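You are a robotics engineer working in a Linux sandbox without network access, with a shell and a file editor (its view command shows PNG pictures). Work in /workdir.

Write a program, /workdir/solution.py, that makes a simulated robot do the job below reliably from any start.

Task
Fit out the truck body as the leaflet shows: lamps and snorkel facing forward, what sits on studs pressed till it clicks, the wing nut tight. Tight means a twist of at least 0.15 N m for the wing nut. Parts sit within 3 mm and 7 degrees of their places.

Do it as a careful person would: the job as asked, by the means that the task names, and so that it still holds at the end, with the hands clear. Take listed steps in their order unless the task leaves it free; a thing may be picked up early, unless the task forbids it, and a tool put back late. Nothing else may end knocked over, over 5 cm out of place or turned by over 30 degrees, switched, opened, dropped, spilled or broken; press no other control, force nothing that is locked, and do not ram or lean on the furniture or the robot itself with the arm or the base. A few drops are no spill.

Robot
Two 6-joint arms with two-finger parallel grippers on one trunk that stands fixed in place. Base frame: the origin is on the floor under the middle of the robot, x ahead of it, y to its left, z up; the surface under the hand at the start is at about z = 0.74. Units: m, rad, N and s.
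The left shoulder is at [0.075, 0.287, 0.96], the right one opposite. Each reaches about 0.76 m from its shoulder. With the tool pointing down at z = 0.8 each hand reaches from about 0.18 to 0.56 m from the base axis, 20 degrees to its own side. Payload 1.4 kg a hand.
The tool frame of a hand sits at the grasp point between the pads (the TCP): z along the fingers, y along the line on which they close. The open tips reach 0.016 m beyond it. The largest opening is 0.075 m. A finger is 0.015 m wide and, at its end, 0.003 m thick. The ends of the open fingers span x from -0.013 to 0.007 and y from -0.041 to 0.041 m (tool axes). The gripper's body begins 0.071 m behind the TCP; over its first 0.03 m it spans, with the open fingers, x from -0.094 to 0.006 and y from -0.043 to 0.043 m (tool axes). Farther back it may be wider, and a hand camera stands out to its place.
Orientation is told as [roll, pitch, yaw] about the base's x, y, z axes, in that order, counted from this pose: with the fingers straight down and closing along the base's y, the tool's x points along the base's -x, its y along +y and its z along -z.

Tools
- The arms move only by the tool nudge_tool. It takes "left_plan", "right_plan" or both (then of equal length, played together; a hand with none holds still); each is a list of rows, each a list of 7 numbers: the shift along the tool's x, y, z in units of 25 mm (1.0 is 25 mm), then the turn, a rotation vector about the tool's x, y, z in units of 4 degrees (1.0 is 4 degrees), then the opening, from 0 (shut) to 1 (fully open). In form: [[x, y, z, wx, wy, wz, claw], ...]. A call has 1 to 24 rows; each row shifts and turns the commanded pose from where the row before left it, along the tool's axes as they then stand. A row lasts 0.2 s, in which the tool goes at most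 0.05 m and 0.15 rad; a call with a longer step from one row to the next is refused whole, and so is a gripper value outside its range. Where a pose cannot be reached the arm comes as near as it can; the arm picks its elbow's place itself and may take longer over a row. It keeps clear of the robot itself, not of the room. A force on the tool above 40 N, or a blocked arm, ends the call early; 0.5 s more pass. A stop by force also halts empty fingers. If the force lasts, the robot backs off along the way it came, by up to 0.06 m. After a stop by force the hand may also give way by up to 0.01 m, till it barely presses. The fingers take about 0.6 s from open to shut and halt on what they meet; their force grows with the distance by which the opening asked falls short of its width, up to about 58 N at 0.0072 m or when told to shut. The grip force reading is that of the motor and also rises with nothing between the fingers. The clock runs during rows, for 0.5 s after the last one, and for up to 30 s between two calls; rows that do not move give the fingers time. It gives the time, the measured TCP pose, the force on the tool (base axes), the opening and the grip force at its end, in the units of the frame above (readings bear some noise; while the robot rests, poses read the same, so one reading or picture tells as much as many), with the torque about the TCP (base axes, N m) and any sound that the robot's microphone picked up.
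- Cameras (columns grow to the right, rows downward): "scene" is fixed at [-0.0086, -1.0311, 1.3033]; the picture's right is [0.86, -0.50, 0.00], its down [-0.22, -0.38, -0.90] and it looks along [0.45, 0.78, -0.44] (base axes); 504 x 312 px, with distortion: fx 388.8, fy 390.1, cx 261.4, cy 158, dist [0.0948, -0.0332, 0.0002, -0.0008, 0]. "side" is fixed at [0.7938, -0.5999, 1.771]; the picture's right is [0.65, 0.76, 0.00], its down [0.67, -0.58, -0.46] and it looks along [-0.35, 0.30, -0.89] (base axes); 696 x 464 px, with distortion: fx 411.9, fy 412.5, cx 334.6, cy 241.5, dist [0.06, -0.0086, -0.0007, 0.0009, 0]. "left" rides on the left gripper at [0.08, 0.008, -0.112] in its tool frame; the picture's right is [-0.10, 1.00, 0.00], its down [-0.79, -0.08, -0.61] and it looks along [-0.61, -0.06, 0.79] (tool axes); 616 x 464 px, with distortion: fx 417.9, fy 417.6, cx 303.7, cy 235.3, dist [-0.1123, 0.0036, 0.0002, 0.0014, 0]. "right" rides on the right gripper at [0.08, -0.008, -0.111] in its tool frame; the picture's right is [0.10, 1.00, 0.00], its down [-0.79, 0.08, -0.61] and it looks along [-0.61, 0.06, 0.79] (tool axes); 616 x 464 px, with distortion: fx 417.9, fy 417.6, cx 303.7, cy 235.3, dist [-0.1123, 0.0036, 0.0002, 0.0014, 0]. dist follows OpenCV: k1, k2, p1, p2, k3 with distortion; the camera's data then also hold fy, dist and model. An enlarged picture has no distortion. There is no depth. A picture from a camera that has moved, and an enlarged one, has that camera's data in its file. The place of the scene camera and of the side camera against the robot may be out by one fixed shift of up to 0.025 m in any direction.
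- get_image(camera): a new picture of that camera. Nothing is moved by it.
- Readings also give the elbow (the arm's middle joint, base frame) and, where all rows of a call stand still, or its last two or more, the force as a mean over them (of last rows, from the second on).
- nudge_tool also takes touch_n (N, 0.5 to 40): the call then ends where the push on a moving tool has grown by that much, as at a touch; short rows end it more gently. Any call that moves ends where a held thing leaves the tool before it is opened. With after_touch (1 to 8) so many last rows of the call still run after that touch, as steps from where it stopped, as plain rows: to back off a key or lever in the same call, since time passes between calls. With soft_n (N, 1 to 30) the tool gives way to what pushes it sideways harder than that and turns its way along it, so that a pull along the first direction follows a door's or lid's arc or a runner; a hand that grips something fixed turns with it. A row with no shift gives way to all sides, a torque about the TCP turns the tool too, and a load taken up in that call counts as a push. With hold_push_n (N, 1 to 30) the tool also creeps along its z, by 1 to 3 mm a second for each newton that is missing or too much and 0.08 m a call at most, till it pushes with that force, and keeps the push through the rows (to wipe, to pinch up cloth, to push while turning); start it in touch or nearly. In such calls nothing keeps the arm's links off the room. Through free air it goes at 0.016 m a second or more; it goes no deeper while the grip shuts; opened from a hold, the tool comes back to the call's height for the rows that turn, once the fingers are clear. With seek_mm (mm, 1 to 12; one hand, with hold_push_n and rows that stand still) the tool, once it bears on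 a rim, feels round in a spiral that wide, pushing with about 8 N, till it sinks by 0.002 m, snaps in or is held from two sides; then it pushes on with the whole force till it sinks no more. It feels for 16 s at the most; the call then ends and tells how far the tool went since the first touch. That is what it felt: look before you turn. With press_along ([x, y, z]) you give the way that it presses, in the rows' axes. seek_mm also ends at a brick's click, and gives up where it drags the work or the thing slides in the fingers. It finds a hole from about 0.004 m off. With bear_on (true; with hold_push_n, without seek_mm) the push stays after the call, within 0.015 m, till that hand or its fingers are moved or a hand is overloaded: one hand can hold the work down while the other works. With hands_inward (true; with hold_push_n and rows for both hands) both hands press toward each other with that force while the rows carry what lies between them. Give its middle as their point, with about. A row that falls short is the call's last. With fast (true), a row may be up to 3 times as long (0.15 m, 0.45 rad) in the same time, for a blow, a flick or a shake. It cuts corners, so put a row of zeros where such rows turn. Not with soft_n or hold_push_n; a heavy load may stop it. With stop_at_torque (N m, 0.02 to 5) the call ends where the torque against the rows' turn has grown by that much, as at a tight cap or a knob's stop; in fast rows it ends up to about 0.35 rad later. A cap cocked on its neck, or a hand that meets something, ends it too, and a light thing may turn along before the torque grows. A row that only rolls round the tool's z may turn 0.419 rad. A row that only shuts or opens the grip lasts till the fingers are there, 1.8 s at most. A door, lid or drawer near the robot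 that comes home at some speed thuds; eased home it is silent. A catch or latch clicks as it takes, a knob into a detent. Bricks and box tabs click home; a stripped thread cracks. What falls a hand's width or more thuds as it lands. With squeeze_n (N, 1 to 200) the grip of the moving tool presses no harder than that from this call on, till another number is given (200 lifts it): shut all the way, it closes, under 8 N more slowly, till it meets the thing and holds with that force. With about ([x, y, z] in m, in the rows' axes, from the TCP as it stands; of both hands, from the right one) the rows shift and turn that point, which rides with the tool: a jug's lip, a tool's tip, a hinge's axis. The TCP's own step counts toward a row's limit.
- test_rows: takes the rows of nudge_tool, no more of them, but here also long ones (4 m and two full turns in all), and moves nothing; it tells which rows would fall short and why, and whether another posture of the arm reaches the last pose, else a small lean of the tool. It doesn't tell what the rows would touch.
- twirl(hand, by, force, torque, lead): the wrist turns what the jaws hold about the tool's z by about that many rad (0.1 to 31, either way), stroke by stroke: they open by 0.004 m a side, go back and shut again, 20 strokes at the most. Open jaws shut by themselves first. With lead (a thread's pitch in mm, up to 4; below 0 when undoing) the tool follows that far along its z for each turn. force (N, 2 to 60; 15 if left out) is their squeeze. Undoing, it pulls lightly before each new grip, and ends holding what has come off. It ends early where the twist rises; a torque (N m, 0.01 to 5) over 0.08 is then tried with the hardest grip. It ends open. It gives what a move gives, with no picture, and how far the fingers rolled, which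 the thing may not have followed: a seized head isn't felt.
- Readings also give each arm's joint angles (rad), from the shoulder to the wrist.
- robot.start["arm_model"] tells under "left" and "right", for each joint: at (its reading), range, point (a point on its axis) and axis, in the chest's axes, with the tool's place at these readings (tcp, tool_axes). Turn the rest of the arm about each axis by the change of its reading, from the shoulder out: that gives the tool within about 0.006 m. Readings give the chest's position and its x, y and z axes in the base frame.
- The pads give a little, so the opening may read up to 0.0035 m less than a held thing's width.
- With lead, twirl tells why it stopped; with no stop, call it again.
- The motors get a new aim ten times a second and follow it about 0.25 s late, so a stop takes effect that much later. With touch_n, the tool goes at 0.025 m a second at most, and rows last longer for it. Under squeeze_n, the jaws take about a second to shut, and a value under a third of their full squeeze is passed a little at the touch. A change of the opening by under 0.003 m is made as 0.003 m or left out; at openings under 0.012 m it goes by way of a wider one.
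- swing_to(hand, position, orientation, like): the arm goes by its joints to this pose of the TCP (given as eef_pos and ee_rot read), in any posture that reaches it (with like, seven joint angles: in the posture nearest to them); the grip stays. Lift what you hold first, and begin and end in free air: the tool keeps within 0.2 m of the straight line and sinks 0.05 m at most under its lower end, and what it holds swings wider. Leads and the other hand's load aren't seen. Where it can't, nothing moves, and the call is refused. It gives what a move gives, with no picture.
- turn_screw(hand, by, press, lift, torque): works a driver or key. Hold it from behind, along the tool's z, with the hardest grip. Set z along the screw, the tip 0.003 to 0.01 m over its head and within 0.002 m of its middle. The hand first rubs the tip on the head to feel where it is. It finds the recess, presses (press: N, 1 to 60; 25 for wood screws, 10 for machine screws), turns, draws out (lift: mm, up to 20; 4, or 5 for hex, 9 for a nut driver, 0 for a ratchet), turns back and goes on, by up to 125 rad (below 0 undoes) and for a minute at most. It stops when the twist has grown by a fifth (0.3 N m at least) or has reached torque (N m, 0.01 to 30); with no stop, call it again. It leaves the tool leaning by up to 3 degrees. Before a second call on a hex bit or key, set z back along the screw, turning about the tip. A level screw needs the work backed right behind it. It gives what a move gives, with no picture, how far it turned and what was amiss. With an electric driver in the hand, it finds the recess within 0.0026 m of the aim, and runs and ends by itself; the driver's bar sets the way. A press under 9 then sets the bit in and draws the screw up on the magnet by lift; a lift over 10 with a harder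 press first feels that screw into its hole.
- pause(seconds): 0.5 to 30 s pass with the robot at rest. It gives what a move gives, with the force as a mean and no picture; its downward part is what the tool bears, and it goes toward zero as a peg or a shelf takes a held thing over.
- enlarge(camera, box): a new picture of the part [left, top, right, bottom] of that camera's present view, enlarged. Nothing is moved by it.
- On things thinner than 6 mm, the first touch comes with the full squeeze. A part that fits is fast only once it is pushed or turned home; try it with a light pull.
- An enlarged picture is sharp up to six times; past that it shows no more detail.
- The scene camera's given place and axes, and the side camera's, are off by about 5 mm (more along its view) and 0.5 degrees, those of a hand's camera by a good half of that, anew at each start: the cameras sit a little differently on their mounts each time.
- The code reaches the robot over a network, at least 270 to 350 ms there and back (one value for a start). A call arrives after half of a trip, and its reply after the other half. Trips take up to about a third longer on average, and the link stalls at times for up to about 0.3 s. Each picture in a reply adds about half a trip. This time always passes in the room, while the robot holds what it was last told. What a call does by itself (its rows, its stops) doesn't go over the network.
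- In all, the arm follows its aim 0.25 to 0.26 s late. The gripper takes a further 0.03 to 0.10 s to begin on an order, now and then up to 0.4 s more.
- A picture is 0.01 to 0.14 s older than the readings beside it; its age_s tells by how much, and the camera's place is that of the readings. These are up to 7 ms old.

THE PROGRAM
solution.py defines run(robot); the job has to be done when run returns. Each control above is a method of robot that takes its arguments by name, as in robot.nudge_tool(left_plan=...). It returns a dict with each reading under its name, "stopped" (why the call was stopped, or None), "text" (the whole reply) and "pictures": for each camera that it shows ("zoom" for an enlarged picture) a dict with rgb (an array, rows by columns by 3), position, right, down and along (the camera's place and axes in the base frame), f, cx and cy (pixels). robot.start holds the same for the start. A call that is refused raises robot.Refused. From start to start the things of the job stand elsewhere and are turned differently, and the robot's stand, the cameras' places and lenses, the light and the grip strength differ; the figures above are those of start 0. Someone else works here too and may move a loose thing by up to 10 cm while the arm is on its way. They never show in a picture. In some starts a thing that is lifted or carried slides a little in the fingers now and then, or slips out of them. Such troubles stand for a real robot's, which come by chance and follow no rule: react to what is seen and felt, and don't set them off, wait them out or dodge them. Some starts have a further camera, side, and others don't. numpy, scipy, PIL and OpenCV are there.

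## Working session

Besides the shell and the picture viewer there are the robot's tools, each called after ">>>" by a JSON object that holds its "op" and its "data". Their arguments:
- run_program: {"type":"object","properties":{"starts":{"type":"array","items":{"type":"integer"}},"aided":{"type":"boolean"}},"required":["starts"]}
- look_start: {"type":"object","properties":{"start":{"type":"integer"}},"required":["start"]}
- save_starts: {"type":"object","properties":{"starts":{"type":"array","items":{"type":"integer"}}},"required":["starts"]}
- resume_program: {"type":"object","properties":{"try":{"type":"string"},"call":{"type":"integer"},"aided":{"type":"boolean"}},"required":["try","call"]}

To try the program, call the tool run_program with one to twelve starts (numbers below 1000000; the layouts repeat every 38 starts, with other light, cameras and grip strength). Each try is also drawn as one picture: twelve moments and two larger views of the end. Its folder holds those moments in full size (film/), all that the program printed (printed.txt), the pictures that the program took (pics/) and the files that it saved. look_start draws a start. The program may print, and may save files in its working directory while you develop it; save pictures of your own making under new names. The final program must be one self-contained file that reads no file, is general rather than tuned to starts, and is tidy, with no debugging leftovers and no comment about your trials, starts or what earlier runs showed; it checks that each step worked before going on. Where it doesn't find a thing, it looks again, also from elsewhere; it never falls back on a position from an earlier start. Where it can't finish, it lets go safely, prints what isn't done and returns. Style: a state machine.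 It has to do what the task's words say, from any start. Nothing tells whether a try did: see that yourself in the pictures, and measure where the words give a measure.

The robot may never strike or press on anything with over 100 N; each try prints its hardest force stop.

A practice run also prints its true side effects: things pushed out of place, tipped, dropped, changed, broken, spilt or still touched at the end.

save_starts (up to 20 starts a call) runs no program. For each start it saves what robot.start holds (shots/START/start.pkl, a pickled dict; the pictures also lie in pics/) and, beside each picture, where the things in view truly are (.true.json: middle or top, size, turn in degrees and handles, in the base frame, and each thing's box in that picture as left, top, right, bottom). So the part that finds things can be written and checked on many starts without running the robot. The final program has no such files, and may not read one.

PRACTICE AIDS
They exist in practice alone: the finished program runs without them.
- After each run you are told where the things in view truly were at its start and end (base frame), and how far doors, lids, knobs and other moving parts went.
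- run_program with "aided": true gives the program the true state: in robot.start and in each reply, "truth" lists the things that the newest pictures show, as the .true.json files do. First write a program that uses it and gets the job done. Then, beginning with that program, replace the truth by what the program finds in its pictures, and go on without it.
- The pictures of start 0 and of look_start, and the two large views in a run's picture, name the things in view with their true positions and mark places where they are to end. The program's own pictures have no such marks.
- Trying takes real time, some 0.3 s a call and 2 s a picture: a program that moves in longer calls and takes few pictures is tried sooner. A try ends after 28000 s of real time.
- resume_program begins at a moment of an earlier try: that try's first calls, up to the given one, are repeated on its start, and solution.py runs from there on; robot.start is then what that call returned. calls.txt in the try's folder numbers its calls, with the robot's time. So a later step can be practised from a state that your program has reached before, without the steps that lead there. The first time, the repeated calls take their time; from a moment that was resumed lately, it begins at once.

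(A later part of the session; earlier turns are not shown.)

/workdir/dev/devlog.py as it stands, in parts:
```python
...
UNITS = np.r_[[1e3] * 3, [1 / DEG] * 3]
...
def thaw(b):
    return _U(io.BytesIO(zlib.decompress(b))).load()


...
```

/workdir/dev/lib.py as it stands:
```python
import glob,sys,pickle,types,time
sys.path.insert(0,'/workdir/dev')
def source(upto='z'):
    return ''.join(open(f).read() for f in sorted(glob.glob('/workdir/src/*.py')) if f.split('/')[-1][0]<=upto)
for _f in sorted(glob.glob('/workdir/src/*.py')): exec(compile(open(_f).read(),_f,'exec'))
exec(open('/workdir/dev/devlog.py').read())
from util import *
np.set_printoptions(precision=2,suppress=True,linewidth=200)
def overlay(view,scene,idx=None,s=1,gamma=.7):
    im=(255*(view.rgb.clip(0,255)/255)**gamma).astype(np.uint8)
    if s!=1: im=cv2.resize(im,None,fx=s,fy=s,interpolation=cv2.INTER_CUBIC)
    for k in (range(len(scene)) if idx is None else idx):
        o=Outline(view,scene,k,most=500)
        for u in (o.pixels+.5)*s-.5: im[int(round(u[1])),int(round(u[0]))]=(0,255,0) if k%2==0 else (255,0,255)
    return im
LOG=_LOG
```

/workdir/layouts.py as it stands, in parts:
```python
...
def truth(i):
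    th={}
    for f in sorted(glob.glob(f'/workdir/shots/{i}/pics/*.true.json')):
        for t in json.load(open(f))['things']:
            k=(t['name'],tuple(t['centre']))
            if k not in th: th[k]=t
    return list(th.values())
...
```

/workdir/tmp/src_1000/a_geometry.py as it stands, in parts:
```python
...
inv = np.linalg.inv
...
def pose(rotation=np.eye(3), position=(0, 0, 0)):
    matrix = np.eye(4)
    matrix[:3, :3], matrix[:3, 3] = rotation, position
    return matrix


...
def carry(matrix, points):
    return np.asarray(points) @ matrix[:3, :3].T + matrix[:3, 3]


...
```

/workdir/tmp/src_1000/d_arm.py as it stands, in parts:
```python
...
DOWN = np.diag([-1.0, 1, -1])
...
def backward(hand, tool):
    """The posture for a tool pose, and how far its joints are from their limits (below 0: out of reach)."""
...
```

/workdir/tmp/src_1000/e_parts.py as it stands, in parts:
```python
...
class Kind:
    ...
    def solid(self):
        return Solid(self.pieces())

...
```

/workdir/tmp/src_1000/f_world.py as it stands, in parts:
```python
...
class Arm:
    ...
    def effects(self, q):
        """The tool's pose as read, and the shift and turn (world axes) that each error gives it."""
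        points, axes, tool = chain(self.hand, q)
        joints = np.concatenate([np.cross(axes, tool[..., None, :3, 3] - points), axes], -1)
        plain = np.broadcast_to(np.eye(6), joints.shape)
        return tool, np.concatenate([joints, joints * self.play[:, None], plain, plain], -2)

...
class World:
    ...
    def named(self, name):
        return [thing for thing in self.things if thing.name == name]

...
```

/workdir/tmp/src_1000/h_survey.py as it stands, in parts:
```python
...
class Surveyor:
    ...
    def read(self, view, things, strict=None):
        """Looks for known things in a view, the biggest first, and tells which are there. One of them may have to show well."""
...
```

```bash
cd /workdir; sed -n 1,268p runs/054_start22/log.txt | grep -vE "case [0-9]|->" | cut -c1-150 | awk '!/identify/ || /q 0\.[6-9]/' | head -120
```

```text
   0.0 {'OPENBLAS_NUM_THREADS': '1', 'OMP_NUM_THREADS': '1'} 2 1798364409.79
   0.0   identify scene ('truck',) [0.50 -0.20 0.82] truck q 0.70 l 1.72 shown 1.00 room 40.00 [0.50 -0.14 0.83]
   0.0    see scene truck wide 0.69 2612.39 0.88 [-0.67 -0.16 15.80 -0.15 0.30 -0.02]
   0.0   leaflet [0.72 0.02 0.19] 0.54
   0.0    see side truck wide 0.67 3285.49 0.80 [-11.97 10.90 9.60 0.11 0.15 -0.41]
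   0.0    finger left 0.80 0.18 2.90
   0.0    finger left 0.71 0.16 5.84
   0.0    see left truck wide 0.68 1679.03 9.67 [11.24 14.81 2.68 0.06 -0.20 -1.15]
   0.0    see left leaflet wide 0.73 113.59 8.00 [18.12 -19.71 0.12 -0.02 -0.02 -1.27]
   0.0   identify left ('board',) [0.30 0.01 0.76] board q 0.82 l 2.14 shown 1.00 room 40.00 [0.30 0.01 0.76]
   0.0    see left board wide 0.82 360.64 0.28 [-0.01 -0.00 0.07 -0.25 0.08 0.02]
   0.0   identify left ('board',) [0.35 -0.00 0.76] board q 0.81 l 1.98 shown 1.00 room 18.68 [0.35 -0.00 0.76]
   0.0    see left board wide 0.81 352.37 0.25 [0.01 0.06 0.12 -0.19 0.16 0.05]
   0.0   identify left ('water can',) [0.61 0.22 0.77] water can q 0.82 l 2.06 shown 1.00 room 40.00 [0.64 0.22 0.76]
   0.0    see left water can wide 0.82 168.68 1.32 [2.30 0.82 1.89 0.03 -0.71 0.08]
   0.0   identify left ('cooler',) [0.32 0.37 0.76] cooler q 0.82 l 1.28 shown 0.75 room 40.00 [0.32 0.40 0.76]
   0.0    see left cooler wide 0.81 222.78 0.46 [0.11 -0.05 0.11 -0.16 -0.38 -0.02]
   0.0   identify left ('lamp',) [0.37 0.10 0.75] lamp q 0.82 l 2.00 shown 1.00 room 36.50 [0.36 0.10 0.75]
   0.0    see left lamp wide 0.82 153.29 0.46 [1.78 -0.03 -0.85 0.10 -0.21 0.68]
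   0.0   identify left ('nut',) [0.31 0.12 0.75] nut q 0.79 l 2.12 shown 1.00 room 29.83 [0.31 0.12 0.75]
   0.0    see left nut wide 0.80 115.29 0.08 [-1.25 -0.28 -0.40 0.15 -0.77 -0.81]
   0.0   identify left ('fuel can', 'winch', 'extinguisher') [0.37 0.19 0.76] fuel can q 0.81 l 2.03 shown 0.56 room 40.00 [0.38 0.20 0.76]
   0.0   identify left ('fuel can', 'winch', 'extinguisher') [0.45 0.29 0.76] extinguisher q 0.70 l 1.17 shown 1.00 room 40.00 [0.44 0.29 0.76]
   0.0    see left extinguisher wide 0.73 145.07 0.63 [-2.94 -0.46 2.75 -0.24 0.47 0.17]
   0.0   identify left ('rack', 'tyre', 'snorkel') [0.54 0.20 0.75] tyre q 0.76 l 1.46 shown 0.51 room 40.00 [0.54 0.22 0.76]
   0.0    see left pallet wide 0.82 193.44 0.44 [-0.45 -0.08 -1.25 -0.17 -0.17 0.07]
   0.0    finger right 0.76 0.16 3.90
   0.0    finger right 0.73 0.18 4.79
   0.0    grid right 0.90 1246.04 12.17
   0.0    see right truck wide 0.73 2237.25 39.24 [7.38 32.50 1.92 0.11 0.11 0.10]
   0.0    see right leaflet wide 0.32 34.55 1.52 [1.41 7.36 0.91 0.22 -0.04 -0.12]
   0.0    see right pallet wide 0.23 374.16 6.68 [-12.78 -2.67 0.57 -0.30 -0.47 -0.14]
   0.0    see right board wide 0.30 343.19 9.25 [-1.43 -18.43 1.23 -0.14 -0.14 0.30]
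   0.0    see right board wide 0.80 342.68 19.19 [-0.17 14.84 -0.84 -1.41 -0.91 0.26]
   0.0    see right water can  0.23 137.60 6.74 [0.13 -1.14 1.12 0.03 0.39 0.02]
   0.0    see right lamp  0.23 151.88 5.99 [5.88 3.54 -2.99 -2.47 -0.86 0.57]
   0.0   identify right ('case',) [0.38 -0.39 0.76] case q 0.82 l 1.75 shown 1.00 room 15.62 [0.38 -0.40 0.76]
   0.0    see right case wide 0.81 299.83 1.89 [0.44 1.18 2.49 0.65 -0.04 -0.01]
   0.0   identify right ('lamp',) [0.34 -0.22 0.75] lamp q 0.82 l 1.95 shown 1.00 room 40.00 [0.34 -0.22 0.75]
   0.0    see right lamp wide 0.82 149.64 1.33 [3.99 -0.50 1.02 0.31 -0.52 1.11]
   0.0   identify right ('lamp',) [0.41 0.09 0.75] lamp q 0.81 l 1.88 shown 0.92 room -0.81 [0.41 0.09 0.75]
   0.0    see right lamp wide 0.83 144.65 0.24 [3.13 2.26 -1.49 0.45 -0.07 -0.00]
   0.0   identify right ('fuel can', 'winch', 'extinguisher') [0.36 -0.29 0.76] winch q 0.72 l 1.22 shown 1.00 room 31.50 [0.38 -0.28 0.75]
   0.0    see right winch wide 0.73 274.53 0.88 [-2.17 0.16 0.81 -0.22 -0.86 -0.42]
   0.0   identify right ('rack', 'tyre', 'snorkel') [0.56 -0.45 0.75] rack q 0.63 l 2.05 shown 0.49 room 40.00 [0.56 -0.51 0.76]
   0.0   identify right ('rack', 'tyre', 'snorkel') [0.57 0.22 0.75] tyre q 0.77 l 1.40 shown 0.89 room -0.80 [0.59 0.21 0.76]
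   0.0    see right tyre wide 0.77 497.32 3.26 [-1.95 -1.37 2.45 -0.45 0.46 0.45]
   0.0   identify right ('rack', 'tyre', 'snorkel') [0.33 -0.36 0.75] snorkel q 0.87 l 1.99 shown 0.55 room 36.66 [0.30 -0.35 0.75]
   0.0 scan left [-0.76 -0.45 1.99 1.22 1.66 -0.83] 40.61 188.28 ['rack', 'lamp', 'snorkel', 'bull bar', 'fuel can']
 163.2    grid left 0.82 939.46 6.11
 163.2    see left truck  0.68 3124.45 5.69 [0.84 0.09 0.63 0.04 -0.06 0.02]
 163.2    see left leaflet  0.78 140.54 1.43 [1.24 -0.48 -0.29 0.03 -0.03 -0.15]
 163.2    see left pallet  0.77 176.37 1.32 [-0.63 -1.65 -2.47 -0.13 0.03 -0.30]
 163.2    see left board  0.78 347.42 3.48 [-0.26 -0.93 -1.07 -0.73 0.26 -0.42]
 163.2    see left board  0.70 347.86 2.12 [-0.24 -0.79 -1.23 -0.11 0.38 -0.15]
 163.2    see left tyre  0.13 415.03 30.74 [-8.08 3.71 6.44 0.48 -1.67 -1.25]
 163.2    see left case  0.06 112.75 1.84 [1.01 0.86 0.42 0.05 -0.04 -0.08]
 163.2    see left winch  0.12 282.95 3.95 [-1.00 -0.20 0.52 -0.38 -0.11 0.89]
 163.2    see left extinguisher  0.67 80.28 1.50 [7.61 -1.12 -6.66 -0.21 -0.95 0.06]
 163.2    see left water can  0.79 49.17 1.18 [-4.22 -1.37 -2.38 -0.39 -0.40 0.02]
 163.2    see left nut  0.81 113.66 0.65 [3.43 0.91 2.26 0.83 0.29 0.04]
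 163.2    see left lamp  0.64 152.80 1.93 [-5.88 1.48 4.63 0.89 -0.68 -0.23]
 163.2    see left lamp  0.13 152.30 9.54 [-6.66 2.38 5.77 0.58 -0.57 0.25]
 163.2    see left lamp  0.16 130.92 9.29 [-4.86 -1.78 -7.01 -1.06 -0.23 0.10]
 163.2   identify left ('lamp',) [0.29 -0.20 0.75] lamp q 0.82 l 1.88 shown 1.00 room 15.10 [0.29 -0.21 0.75]
 163.2    see left lamp wide 0.82 138.64 0.25 [0.30 0.02 0.04 -0.01 -0.49 -0.34]
 163.2   identify left ('fuel can', 'winch', 'extinguisher') [0.31 -0.27 0.76] winch q 0.72 l 1.14 shown 1.00 room 8.15 [0.33 -0.27 0.75]
 163.2   identify left ('fuel can', 'winch', 'extinguisher') [0.33 -0.24 0.76] winch q 0.72 l 1.15 shown 1.00 room 8.10 [0.33 -0.27 0.75]
 163.2   identify left ('fuel can', 'winch', 'extinguisher') [0.36 0.20 0.76] fuel can q 0.72 l 1.30 shown 0.38 room 40.00 [0.38 0.20 0.76]
 163.2   identify left ('rack', 'tyre', 'snorkel') [0.51 -0.47 0.75] rack q 0.66 l 1.89 shown 0.57 room 32.62 [0.51 -0.50 0.76]
 163.2 scan right [-0.68 -0.05 1.81 1.44 1.55 -0.89] 30.43 153.76 ['rack', 'snorkel', 'bull bar', 'fuel can']
 237.1    grid right 0.80 1066.77 17.90
 237.1    see right truck  0.33 883.86 38.85 [-1.50 0.88 2.38 0.15 0.22 -0.06]
 237.1    see right case  0.43 294.34 49.47 [1.84 1.97 -5.67 0.94 0.11 -0.09]
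 237.1    see right lamp  0.13 158.80 7.96 [-8.17 7.01 0.86 -1.06 0.42 0.17]
 237.1    see right lamp  0.27 155.82 10.04 [11.27 -10.13 -0.10 0.41 -0.62 -0.25]
 237.1   identify right ('rack', 'tyre', 'snorkel') [0.55 -0.46 0.75] rack q 0.82 l 2.07 shown 0.49 room 40.00 [0.57 -0.51 0.76]
 237.1   identify right ('rack', 'tyre', 'snorkel') [0.30 -0.33 0.75] snorkel q 0.85 l 2.06 shown 1.00 room 40.00 [0.30 -0.34 0.75]
 237.1    see right snorkel wide 0.86 222.54 0.56 [1.15 2.28 0.30 0.54 -0.17 0.11]
 237.1   identify right ('bull bar',) [0.38 -0.52 0.76] bull bar q 0.73 l 0.37 shown 1.00 room 22.93 [0.39 -0.52 0.75]
 237.1    see right bull bar wide 0.74 247.30 0.61 [-1.09 -0.08 0.14 -0.12 0.09 -0.15]
 237.1 scan left [-0.08 -0.32 1.98 1.39 1.57 -0.17] 23.34 127.90 ['rack', 'fuel can']
 289.6    grid left 0.79 935.62 1.97
 289.6    see left truck  0.66 921.63 9.12 [-1.67 -2.87 1.48 -0.06 0.31 -0.01]
 289.6    see left leaflet  0.87 89.12 18.14 [-1.70 -1.71 -0.27 -0.04 0.03 -0.41]
 289.6    see left pallet  0.73 112.37 5.45 [-2.83 -3.43 -4.99 -0.14 0.06 -0.61]
 289.6    see left board  0.70 190.66 1.64 [-0.60 -0.89 -0.78 -0.72 0.40 0.10]
 289.6    see left board  0.62 223.17 0.32 [-0.45 -0.54 -0.74 -0.10 0.13 0.05]
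 289.6    see left cooler  0.77 260.03 4.73 [0.54 0.39 0.01 -0.11 -1.06 0.12]
 289.6    see left tyre  0.18 674.49 91.70 [-12.28 4.43 5.74 -0.36 0.47 0.07]
 289.6    see left extinguisher  0.71 139.21 1.73 [2.09 -1.38 -2.29 -0.22 -0.33 -0.16]
 289.6    see left water can  0.81 87.08 0.34 [-1.83 -0.19 -1.28 -0.04 -0.20 0.16]
 289.6    see left nut  0.85 113.45 0.67 [4.27 -0.56 2.85 -0.45 0.20 0.80]
 289.6    see left lamp  0.67 159.65 3.41 [-8.42 4.26 5.69 -0.20 -0.46 0.36]
 289.6    see left lamp  0.09 128.08 9.19 [-6.23 4.55 4.76 -1.08 0.25 -0.20]
 289.6   identify left ('fuel can', 'winch', 'extinguisher') [0.38 0.20 0.76] fuel can q 0.81 l 1.84 shown 1.00 room 40.00 [0.38 0.20 0.76]
 289.6    see left fuel can wide 0.81 188.33 1.84 [0.38 0.27 1.16 -0.27 0.88 0.05]
 289.6   identify left ('rack', 'tyre', 'snorkel') [0.51 0.23 0.75] tyre q 0.73 l 1.68 shown 0.76 room -6.26 [0.54 0.22 0.76]
 289.6 scan left [-0.62 -0.15 1.62 1.46 1.57 0.26] 15.12 108.06 ['rack']
 332.8    grid left 0.80 1619.01 2.54
 332.8    see left truck  0.68 3115.83 3.66 [-0.11 -0.18 0.89 0.15 -0.05 0.12]
 332.8    see left leaflet  0.90 159.75 31.71 [-1.36 -2.44 -0.46 -0.26 -0.00 -0.25]
 332.8    see left pallet  0.75 187.95 5.62 [-3.68 -3.27 -6.89 -0.14 0.06 0.19]
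 332.8    see left board  0.70 326.81 12.51 [-3.59 -2.89 -6.08 -0.44 -0.59 0.53]
 332.8    see left board  0.67 325.18 8.17 [-3.26 -3.37 -5.52 -0.46 -0.34 0.18]
 332.8    see left tyre  0.13 641.22 27.49 [0.99 0.08 1.14 0.86 -1.00 0.02]
 332.8    see left fuel can  0.78 199.68 1.00 [0.55 0.17 0.70 0.08 0.23 -0.03]
 332.8    see left extinguisher  0.68 142.71 0.74 [1.08 -0.63 -1.46 -0.08 -0.23 -0.12]
 332.8    see left water can  0.80 90.27 1.52 [2.85 0.42 1.94 0.11 -0.28 -0.36]
 332.8    see left winch  0.02 85.28 0.07 [-0.08 0.04 0.12 -0.00 0.05 -0.04]
 332.8    see left nut  0.84 119.42 2.63 [8.23 -0.97 3.82 -0.12 0.43 0.53]
 332.8    see left lamp  0.61 161.52 3.76 [-7.90 3.07 3.65 -0.15 -0.12 0.19]
 332.8    see left lamp  0.13 146.17 0.52 [-3.53 1.68 1.90 -0.32 0.11 0.09]
 332.8   identify left ('rack', 'tyre', 'snorkel') [0.51 0.23 0.75] tyre q 0.72 l 1.67 shown 0.74 room -6.36 [0.54 0.22 0.76]
 332.8 scan right [-1.01 -0.37 2.20 0.89 1.65 -1.32] 14.79 95.20 ['rack']
 375.8    grid right 0.45 193.01 7.30
 375.8    see right truck wide 0.60 60.87 9.22 [8.58 2.26 -8.43 -0.34 -0.82 -0.29]
 375.8    see right bull bar wide 0.73 180.23 3.18 [1.28 4.69 1.56 0.37 -0.14 0.40]
 375.8    see right snorkel  0.84 119.52 7.98 [-1.47 0.27 -2.54 1.30 -0.30 -0.06]
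 375.8   identify right ('rack', 'tyre', 'snorkel') [0.55 -0.52 0.75] rack q 0.81 l 2.07 shown 1.00 room 40.00 [0.57 -0.50 0.76]
```

```bash
cd /workdir; sed -n 1,269p src/f_world.py; sed -n 278,308p src/f_world.py; sed -n 342,380p src/f_world.py
```

```text
# ---------------------------------------------------------------- what is where: one Kalman filter over arms, cameras and things

PALM = Shape(palm())
FINGERS = [Shape([(corners * (1, side, 1), paint, edges) for corners, paint, edges in finger()]) for side in SIDES]


def spread_of(position, angle):
    """A covariance from standard deviations in mm and degrees."""
    return np.diag(np.r_[np.broadcast_to(position, 3) * MM, np.broadcast_to(angle, 3) * DEG] ** 2)


def spread_about(place, point, position, angle):
    """The same for turns about a point and along the world's axes, told in the axes of a pose."""
    change = adjoint(inv(place) @ shift(point))
    return change @ spread_of(position, angle) @ change.T


def resting(solid, rotation, spot, height=TABLE_Z):
    """The pose in which a solid lies on a level top with its middle over a spot."""
    bottom = (rotation[..., 2, :] @ solid.corners.T).min(-1, keepdims=True)
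    return poses(rotation, np.concatenate([spot[..., :2] - (rotation @ solid.middle)[..., :2], height - bottom], -1))


def settled(kind, place, height=TABLE_Z):
    """The nearest pose in which a thing can lie."""
    options = [(rest, place @ twin) for rest in kind.lies for twin in kind.twins]
    rest, turned = max(options, key=lambda option: option[0][2] @ option[1][2, :3])
    turn = turned[:3, :3] @ rest.T
    rotation = rot_z(np.arctan2(turn[1, 0] - turn[0, 1], turn[0, 0] + turn[1, 1])) @ rest @ turned[:3, :3].T @ place[:3, :3]
    return resting(kind.solid, rotation, carry(place, kind.solid.middle), height)


def lying_spread(solid, place, position, yaw, tilt=0.3):
    return spread_about(place, carry(place, solid.middle), (position, position, 0.2), (tilt, tilt, yaw))


class Frame:
    """An uncertain pose that rides on a parent: an arm, another frame, or the world (None)."""

    def __init__(self, world, parent, local, spread):
        self.parent, self.local, self.slots = parent, local, world.claim(self, spread)

    def correct(self, step):
        self.local = self.local @ pose_of(step)

    @property
    def pose(self):
        return self.local if self.parent is None else self.parent.pose @ self.local

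    def slopes(self, size):
        slopes = np.zeros((6, size)) if self.parent is None else adjoint(inv(self.local)) @ self.parent.slopes(size)
        slopes[:, self.slots] += np.eye(6)
        return slopes


class Thing(Frame):
    def __init__(self, world, name, local, spread):
        super().__init__(world, None, local, spread)
        self.name, self.kind, self.solid = name, KINDS[name], KINDS[name].solid
        self.home = local
        world.things.append(self)

    @property
    def middle(self):
        return carry(self.pose, self.solid.middle)

    @property
    def foot(self):
        return self.kind.feet(self.pose).mean(0)

    def misfit(self, seat):
        """How far the worst of its pegs is beside and above its place at a pose, and by what angle it leans."""
        misses = self.kind.feet(self.pose) - self.kind.feet(seat)
        return norm(misses[:, :2], axis=1).max(), misses[:, 2].max(), np.arccos(np.clip(self.pose[2, 2], -1, 1))

    def rides_on(self, frame):
        return self is frame or self.parent is frame or (isinstance(self.parent, Thing) and self.parent.rides_on(frame))


class Camera(Frame):
    def __init__(self, world, name, picture, arm):
        self.name, self.gain, self.lens = name, None, {key: picture[key] for key in ('f', 'cx', 'cy')}
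        self.size = np.array(np.shape(picture['rgb'])[1::-1])
        self.given = camera_pose(picture) if arm is None else inv(arm.read) @ camera_pose(picture)
        super().__init__(world, arm, self.given, spread_of(16, 0.6) if arm is None else spread_of(2.5, 0.3))

    def view(self, picture):
        view = View(picture, self.gain)
        view.camera, self.gain = self, view.gain
        view.offset = inv(self.given if self.parent is None else self.parent.read @ self.given) @ camera_pose(picture)
        return view

    def pixels(self, points):
        return points[..., :2] / np.maximum(points[..., 2:], 1e-3) * self.lens['f'] + (self.lens['cx'], self.lens['cy'])


class Arm:
    """An arm's readings, and how its tool truly lies off them: by joint offsets, play, a tilt, a shift and a wandering rest."""
    DOUBTS = np.r_[0.012, 0.012, 0.02, 0.03, 0.03, 0.03, [0.0015] * 6, [0.004] * 3, [0.018] * 3, [0.0013] * 3, [0.004] * 3]

    def __init__(self, world, hand, reply):
        self.hand, self.errors, self.slots = hand, np.zeros(len(self.DOUBTS)), world.claim(self, np.diag(self.DOUBTS ** 2))
        self.q, self.play = read_posture(reply, hand), np.zeros(6)
        self.aim, self.learnt, self.opening, self.adrift = self.q, np.zeros((2, 6)), OPEN, True
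        self.held, self.hold = None, 0.0
        self.note(reply)

    def note(self, reply):
        """Takes in the readings and tells how far the joints went."""
        self.read, self.width = read_pose(reply, self.hand), reply[self.hand + '_width']
        self.force = np.array(reply.get(self.hand + '_mean force', reply[self.hand + '_ft_force']))
        self.moment = np.array(reply[self.hand + '_moment'])
        before, self.q = self.q, read_posture(reply, self.hand)
        self.play = (self.play + (self.q - before) / 0.002).clip(-1, 1)
        return norm(self.q - before)

    @property
    def emptied(self):
        return self.width < 0.3 * self.hold

    def leads(self, q, ways):
        """How far each joint's aim must lead to move it one way (1, -1) against its friction, or to leave it at ease (0)."""
        reach = UPPER_ARM * np.sin(q[1]) + FOREARM * np.sin(q[1] + q[2] - BEND)
        friction = np.array([0.006, max(0.074 * reach - 0.006, 0.006), 0.013, 0.017, 0.017, 0.012])
        return ways * friction + ((1 + ways) * self.learnt[0] + (1 - ways) * self.learnt[1]) / 2

    def aims(self, postures):
        """Aims that lead the joints through closely spaced postures, and the ways in which they last move."""
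        at, ways, aims = self.q, np.zeros(6), []
        for q in postures:
            at, ways = q, np.where(np.abs(q - at) > 1e-5, np.sign(q - at), ways)
            aims.append(q + self.leads(q, ways))
        return aims, ways

    def learn(self, wanted, ways):
        self.learnt += 0.35 * np.array([ways > 0, ways < 0]) * (wanted - self.q).clip(-0.015, 0.015)
        self.learnt = 0.97 * self.learnt.clip(-0.04, 0.04)

    def correct(self, step):
        self.errors = self.errors + step

    def effects(self, q):
        """The tool's pose as read, and the shift and turn (world axes) that each error gives it."""
        points, axes, tool = chain(self.hand, q)
        joints = np.concatenate([np.cross(axes, tool[..., None, :3, 3] - points), axes], -1)
        plain = np.broadcast_to(np.eye(6), joints.shape)
        return tool, np.concatenate([joints, joints * self.play[:, None], plain, plain], -2)

    def tool(self, q):
        tool, effects = self.effects(q)
        return displaced(tool, self.errors @ effects)

    def posture(self, tool):
        """The readings at which the tool truly has this pose, and their distance from the joints' limits."""
        q, margin = backward(self.hand, tool)
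        for _ in range(3):
            q, margin = backward(self.hand, displaced(tool, -self.errors @ self.effects(q)[1]))
        return q, margin

    @property
    def pose(self):
        return self.tool(self.q)

    def slopes(self, size):
        slopes = np.zeros((6, size))
        slopes[:, self.slots] = adjoint(pose(self.pose[:3, :3].T)) @ self.effects(self.q)[1].T
        return slopes

    def balls(self):
        return np.vstack([placed(self.pose, hand_balls(self.width)), link_balls(self.hand, self.q)])


def displaced(tools, steps):
    spins = Rotation.from_rotvec(steps[..., 3:].reshape(-1, 3)).as_matrix().reshape(steps.shape[:-1] + (3, 3))
    return poses(spins @ tools[..., :3, :3], tools[..., :3, 3] + steps[..., :3])


class World:
    def __init__(self, start):
        self.spread, self.owners, self.things, self.lost = np.zeros((0, 0)), [], [], []
        self.arms = {hand: Arm(self, hand, start) for hand in HANDS}
        self.cameras = {name: Camera(self, name, picture, self.arms.get(name)) for name, picture in start['pictures'].items()}
        self.grid, self.span, self.under_hands = None, np.zeros((2, 2)), [arm.read[:3, 3] for arm in self.arms.values()]

    def claim(self, owner, spread):
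        first = len(self.spread)
        self.spread = block_diag(self.spread, spread)
        self.owners.append(owner)
        return slice(first, len(self.spread))

    def note(self, reply):
        for arm in self.arms.values():
            kept, rest = np.exp(-arm.note(reply) / 0.6), slice(arm.slots.stop - 6, arm.slots.stop)
            arm.errors[-6:] *= kept
            self.spread[rest] *= kept
            self.spread[:, rest] *= kept
            self.spread[rest, rest] += (1 - kept ** 2) * np.diag(arm.DOUBTS[-6:] ** 2)

    def doubt(self, frame, spread):
        self.spread[frame.slots, frame.slots] += spread

    def put(self, frame, parent, local, spread):
        """Forgets what was known of a frame and places it anew."""
        frame.parent, frame.local = parent, local
        self.spread[frame.slots], self.spread[:, frame.slots] = 0, 0
        self.doubt(frame, spread)

    def relabel(self, thing, twin):
        """Turns a thing's axes to others in which it is the same."""
        change, thing.local = adjoint(inv(twin)), thing.local @ twin
        self.spread[thing.slots] = change @ self.spread[thing.slots]
        self.spread[:, thing.slots] = self.spread[:, thing.slots] @ change.T

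    def lay(self, thing, height=TABLE_Z):
        """Takes a thing to have come to rest."""
        place = settled(thing.kind, thing.pose, height)
        self.put(thing, None, place, lying_spread(thing.solid, place, 2.5, 3, thing.kind.wobble))

    def lose(self, thing):
        """Leaves a thing, and what rides on it, out of account till it is found again."""
        self.hand_over(thing, None)
        self.lost += [one for one in self.things if one.rides_on(thing)]
        self.things = [one for one in self.things if one not in self.lost]

    def admit(self, name, place, spread):
        """A thing that has been found, for the first time or again."""
        known = [thing for thing in self.lost if thing.name == name and thing.parent is None]
        if not known:
            return Thing(self, name, place, spread)
        self.put(known[0], None, place, spread)
        self.things += [one for one in self.lost if one.rides_on(known[0])]
        self.lost = [one for one in self.lost if one not in self.things]
        return known[0]

    def between(self, base, frame):
        """The pose of a frame in another, and its slopes with all that is uncertain."""
        size = len(self.spread)
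        if base is None:
            return frame.pose, frame.slopes(size)
        place = inv(base.pose) @ frame.pose
        return place, frame.slopes(size) - adjoint(inv(place)) @ base.slopes(size)

    def spread_between(self, base, frame):
        slopes = self.between(base, frame)[1]
        return slopes @ self.spread @ slopes.T

    def hand_over(self, frame, parent):
        """Lets a frame ride on another parent from now on."""
        frame.local, slopes = self.between(parent, frame)
        frame.parent = parent
        self.spread[frame.slots] = slopes @ self.spread
        self.spread[:, frame.slots] = self.spread @ slopes.T

    def fuse(self, base, frame, measured, information, pull=np.zeros(6)):
        """Takes in a measurement of a frame's pose in another."""
        total = np.zeros(len(self.spread))
        for _ in range(3):
            place, slopes = self.between(base, frame)
            shared = self.spread @ slopes.T
            gain = shared @ inv(np.eye(6) + information @ slopes @ shared)
            step = gain @ (information @ (slopes @ total - step_of(inv(measured) @ place)) + pull) - total
            total += step
            for owner in self.owners:
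                owner.correct(step[owner.slots])
        self.spread -= gain @ information @ shared.T
        self.spread = (self.spread + self.spread.T) / 2

    # -------- pictures

    def scene(self, eye):
        """The things, then each hand's palm and two fingers, then the robot's stand, as a camera at this pose has them."""
        scene = [(thing.solid, thing.pose) for thing in self.things]
        for arm in self.arms.values():
            tool = arm.pose
            scene += [(PALM, tool)] + [(shape, tool @ shift(side * Y * arm.width / 2)) for shape, side in zip(FINGERS, SIDES)]
        return [(shape, inv(eye) @ place) for shape, place in scene] + [(KINDS['stand'].solid, inv(eye))]

    def expose(self, view):
        """Evens out the camera's exposure by the paints that the view should show."""
        eye = view.camera.pose @ view.offset
        pixels = view.size * (np.indices((24, 24)).reshape(2, -1).T + 0.5) / 24
        rays = view.rays(pixels)
        _, which, _, paint, _ = cast(self.scene(eye), rays)
        spots = on_plane(inv(eye) @ shift(TABLE_Z * Z), rays)[:, :2]
        known = np.where(which < 0, (np.abs(spots - (0.5, -0.1)) < (0.25, 0.55)).all(1), which < len(self.things))
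        weights = known / PAINT_SPREADS[paint, 0] ** 2 * np.where(PAINT_TONES[paint, 0] > 5, 1, 0.2)
        if known.sum() > 40:
            ratios = (np.exp(PAINT_TONES[paint, 0]) - 42) / (view.colours(pixels).sum(1) + 3)
            order = ratios.argsort()
            view.brighten(np.clip(ratios[order[np.searchsorted(weights[order].cumsum(), 0.4 * weights.sum())]], 0.5, 1.5))
            view.factor = ratios[order[np.searchsorted(weights[order].cumsum(), 0.4 * weights.sum())]]  # dev

    def accept(self, view, frame, match, floor, offset=np.eye(4)):
        """Fuses a match in a view, allowing for the faults of the model."""
        soften, change = inv(np.eye(6) + match.information @ floor), adjoint(inv(offset))
        self.fuse(view.camera, frame, view.offset @ match.place @ inv(offset),
                  change.T @ soften @ match.information @ change, change.T @ soften @ match.pull)

    def see(self, view, thing, least=0.45):
        """Looks for a thing where it should be: True if it is there, False if not, None if it is out of sight."""
        scene, index = self.scene(view.camera.pose @ view.offset), self.things.index(thing)
        outline = Outline(view, scene, index, 150)
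        if len(outline) < 12:
            return None
        middle = outline.points.mean(0)
        flaw = 0.25 * MM / norm(outline.points.std(0))  # by this share the part of it that is in view may differ from its model
        sight = np.r_[middle - inv(scene[index][1])[:3, 3], 0, 0, 0]
        floor = spread_about(np.eye(4), middle, 0.15, np.hypot(0.05, flaw / DEG)) + flaw ** 2 * np.outer(sight, sight)
        spread = self.spread_between(view.camera, thing) + floor
        slopes = outline.slopes(view, scene[index][1])[1]
        wide = np.einsum('ni,ij,nj->n', slopes, spread, slopes).mean() > 2.5 ** 2
        guesses = [None] + ([search(view, scene, index, spread)[0]] if wide else [])
        match = max((Match(view, scene, index, spread, guess) for guess in guesses), key=lambda match: match.quality - 0.005 * match.surprise)
        log('   see', view.camera.name, thing.name, 'wide' * int(wide), match.quality, match.length / MM, match.surprise, step_of(inv(scene[index][1]) @ match.place) * UNITS)  # dev
        if match.length < min(1.2 * thing.solid.radius, 0.1):
            return None
        if match.quality < least or match.surprise > 30:
            return False
        self.accept(view, thing, match, floor)
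        return True
```

```bash
cd /workdir; export OMP_NUM_THREADS=1; cat > tmp/t3.py <<'E'
exec(open('/workdir/dev/lib.py').read())
import glob
sys.path.insert(0,'/workdir')
from layouts import truth
np.set_printoptions(linewidth=200,precision=1,suppress=True)
for s in (3,4,8,15,22,30):
    fs=sorted(glob.glob(f'/workdir/runs/054_start{s}/j*.z'))
    for f in (fs[0],fs[len(fs)//2]):
        job,n=thaw(open(f,'rb').read());W=job.world
        tr=[t for t in truth(s) if t['name']=='fuel can'][0];th=W.named('fuel can')[0]
        off=(np.array(tr['centre'])-carry(th.home if f!=fs[0] else th.pose,th.solid.middle))
        if f==fs[0]: print(s,'true-believed',off*1e3, {c.name:(c.pose-c.given)[:3,3]*1e3 for c in W.cameras.values() if c.parent is None})
        for h,a in W.arms.items():
            q=backward(h,pose(DOWN,(.3,.2 if h=='left' else -.2,1.0)))[0]
            d=a.errors@a.effects(q)[1];print('    ',h,d*UNITS,'z',np.delete(a.errors/a.DOUBTS,range(6,12))[:12], (inv(W.cameras[h].given)@W.cameras[h].local)[:3,3]*1e3)
E
python tmp/t3.py
```

```text
3 true-believed [6.2 1.5 0.2] {'scene': array([-10. ,   4. , -11.2]), 'side': array([-14.9,  14.4,  -3.3])}
     left [-6.5  2.9 -0.2  2.6  2.4  0. ] z [ 0.3  0.9 -0.1  2.  -0.5 -0.3  1.3 -1.4 -0.4  0.1 -1.1 -0.7] [-2.4  1.2  4. ]
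     right [-9.2 -6.6 -2.9 -0.1  1.9 -2.9] z [ 0.5  0.3  0.6  1.2 -0.5  2.   1.  -2.1 -0.3  0.  -1.1  0.1] [ 2.2 -3.2  2.8]
     left [-6.2  2.  -1.1  2.2  2.4  0. ] z [ 0.3  0.8 -0.4  2.3 -0.5 -0.2  1.4 -1.4 -0.8  0.1 -1.1 -0.5] [-2.5  1.1  3.9]
     right [-6.8 -6.7 -1.  -0.3  2.1 -2.9] z [ 0.7  0.4  0.1  1.7 -0.5  1.7  1.5 -2.2 -0.6  0.  -1.3 -0.3] [ 3.  -3.3  3. ]
4 true-believed [16.3 12.9  0.4] {'scene': array([  0.9,  13.9, -14.5]), 'side': array([-6.3, 12.3, -8. ])}
     left [-20.9  -4.9  -7.6   1.7   5.3  -0.6] z [-0.3  0.7  0.6  2.8  0.3  0.4  1.2 -2.4 -1.6  0.3 -0.5  0.2] [-2.2  4.5 -4.4]
     right [-19.5  -9.2   1.4   1.6  -2.2  -0.7] z [-0.5  0.2 -1.  -0.7 -0.5  0.3 -6.9 -3.4 -0.4 -0.2 -0.4 -0.1] [-2.4 -0.6  0.1]
     left [-19.3  -4.9  -3.9   1.4   5.1  -0.6] z [ 0.3  0.8  0.2  3.1  0.5  0.4  1.  -2.5 -1.4  0.4 -0.8 -0.1] [-1.2  5.2 -1.7]
     right [-19.9 -10.8  -0.9   1.1  -2.4  -0.4] z [-0.3  0.4 -0.6 -0.9 -0.3  0.1 -6.9 -3.4  0.1  0.  -0.6 -0. ] [-1.7 -0.2 -0.3]
8 true-believed [-4.6 -2.   0.5] {'scene': array([  3.7,  17.6, -11.3]), 'side': array([-9. , 17.6, -1.1])}
     left [ 2.5 -5.4 -3.5 -1.8 -2.8  0.1] z [-0.6  0.2 -0.1 -1.4  0.6 -0.  -1.3  1.  -0.5  0.  -0.8  0.5] [-0.9  1.6 -4.6]
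     right [ 2.7 -0.   0.8  0.3  1.2 -1.3] z [-0.   0.7 -0.3  0.8 -0.5  1.   1.9 -0.3  0.2  0.1 -0.6  0.6] [ 1.2 -0.4  2.5]
     left [ 3.1 -3.7 -2.3 -2.  -3.  -0.1] z [ 1.1  0.9 -0.5 -1.4  1.1  0.7 -2.   0.5 -0.1  0.5 -1.4  0.4] [-1.2  1.7 -4. ]
     right [ 4.4 -0.4 -0.4  0.3  1.3 -1.2] z [-0.1  0.4 -0.6  1.1 -0.6  0.7  2.6 -0.4 -0.7 -0.  -0.6 -0.1] [ 1.8 -0.3  1.2]
15 true-believed [5.7 0.6 0.3] {'scene': array([-12.2,  -1.8,  -9.8]), 'side': array([-20.5,   2.3, -19.3])}
     left [-5.2  4.6  1.4  0.9  3.5 -0.2] z [ 0.2  0.3 -0.   2.3  0.4  0.2  2.5 -0.1 -0.7  0.2 -0.7 -0.1] [-1.1  1.3  3.8]
     right [-4.8 -4.9  1.  -1.9  1.1  3.2] z [ 0.8  0.6 -0.5  1.3  1.  -1.5  0.3  0.5 -0.2  0.1 -0.5  0. ] [-1.7  2.1 -2.3]
     left [-7.9  3.8 -1.8  1.   3.3 -0.6] z [ 0.2  0.2  0.1  2.4  0.4  0.3  3.  -0.1 -0.9  0.3 -0.8 -0.1] [-0.9  1.6  2.7]
     right [-3.6 -5.5  0.  -2.3  0.8  3.5] z [ 1.   0.7 -0.6  1.4  1.1 -1.5  0.6  0.4 -0.4  0.1 -0.6  0.2] [-1.3  2.4 -3.4]
22 true-believed [21.1 -5.3  0.5] {'scene': array([  4.6,   5.3, -11.3]), 'side': array([ 2.3, -5.5, -4.6])}
     left [-23.7   9.4  -1.4   0.9   2.9   0.9] z [ 0.1 -0.1  0.4  2.   0.2 -0.4 -1.7  1.  -0.6  0.  -0.9  0.2] [-0.5 -1.6 -0.1]
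     right [26.7  4.4  3.2  0.7 -4.1  2. ] z [ 0.2 -1.3 -0.4 -1.3  0.1 -0.6  4.1 -0.  -0.4 -0.4 -0.8  0.3] [-1.6  0.9 -0.7]
     left [-23.2  10.2   0.2   1.3   3.2   1.1] z [ 0.4  0.3 -0.   2.3  0.2 -0.7 -1.9  1.3 -0.6  0.  -0.9 -0.5] [-0.3 -1.7  0.2]
     right [28.7 10.5  0.3  0.7 -4.3  1.8] z [ 0.5  0.1 -0.2 -2.   0.3 -0.8  3.6  1.7  0.6 -0.2 -0.6 -0.2] [-1.7  0.8 -1.9]
30 true-believed [-2.9 -4.4  0.5] {'scene': array([ 13.6, -11.7, -10.4]), 'side': array([ 1.3, -8.2, -1.8])}
     left [ 1.2  2.1 -1.6 -1.2 -1.2  1.6] z [ 0.1  0.  -0.1 -0.4  0.  -0.6 -0.4  0.8 -0.4 -0.7 -0.4  0.4] [ 0.9  2.3 -1. ]
     right [ 1.5  3.2 -2.   0.3  0.2 -0.5] z [-0.1  0.3  0.3  0.3 -0.3  0.3  1.3  0.6  0.   0.1 -0.9 -0.1] [-1.   0.4  1.2]
     left [ 4.3  1.9 -3.  -1.5 -1.3  1.7] z [ 0.3  0.   0.1 -0.8  0.8 -0.6  0.1  1.7 -0.4  0.1 -0.6  0.5] [ 0.7  1.6 -1.2]
     right [ 2.4  4.7 -1.2 -0.3  0.4 -0.7] z [-0.2  0.5 -0.3  0.8 -0.2  0.2  1.7  0.9 -0.5 -0.1 -0.9 -0.1] [-2.4 -0.4  0.7]
```

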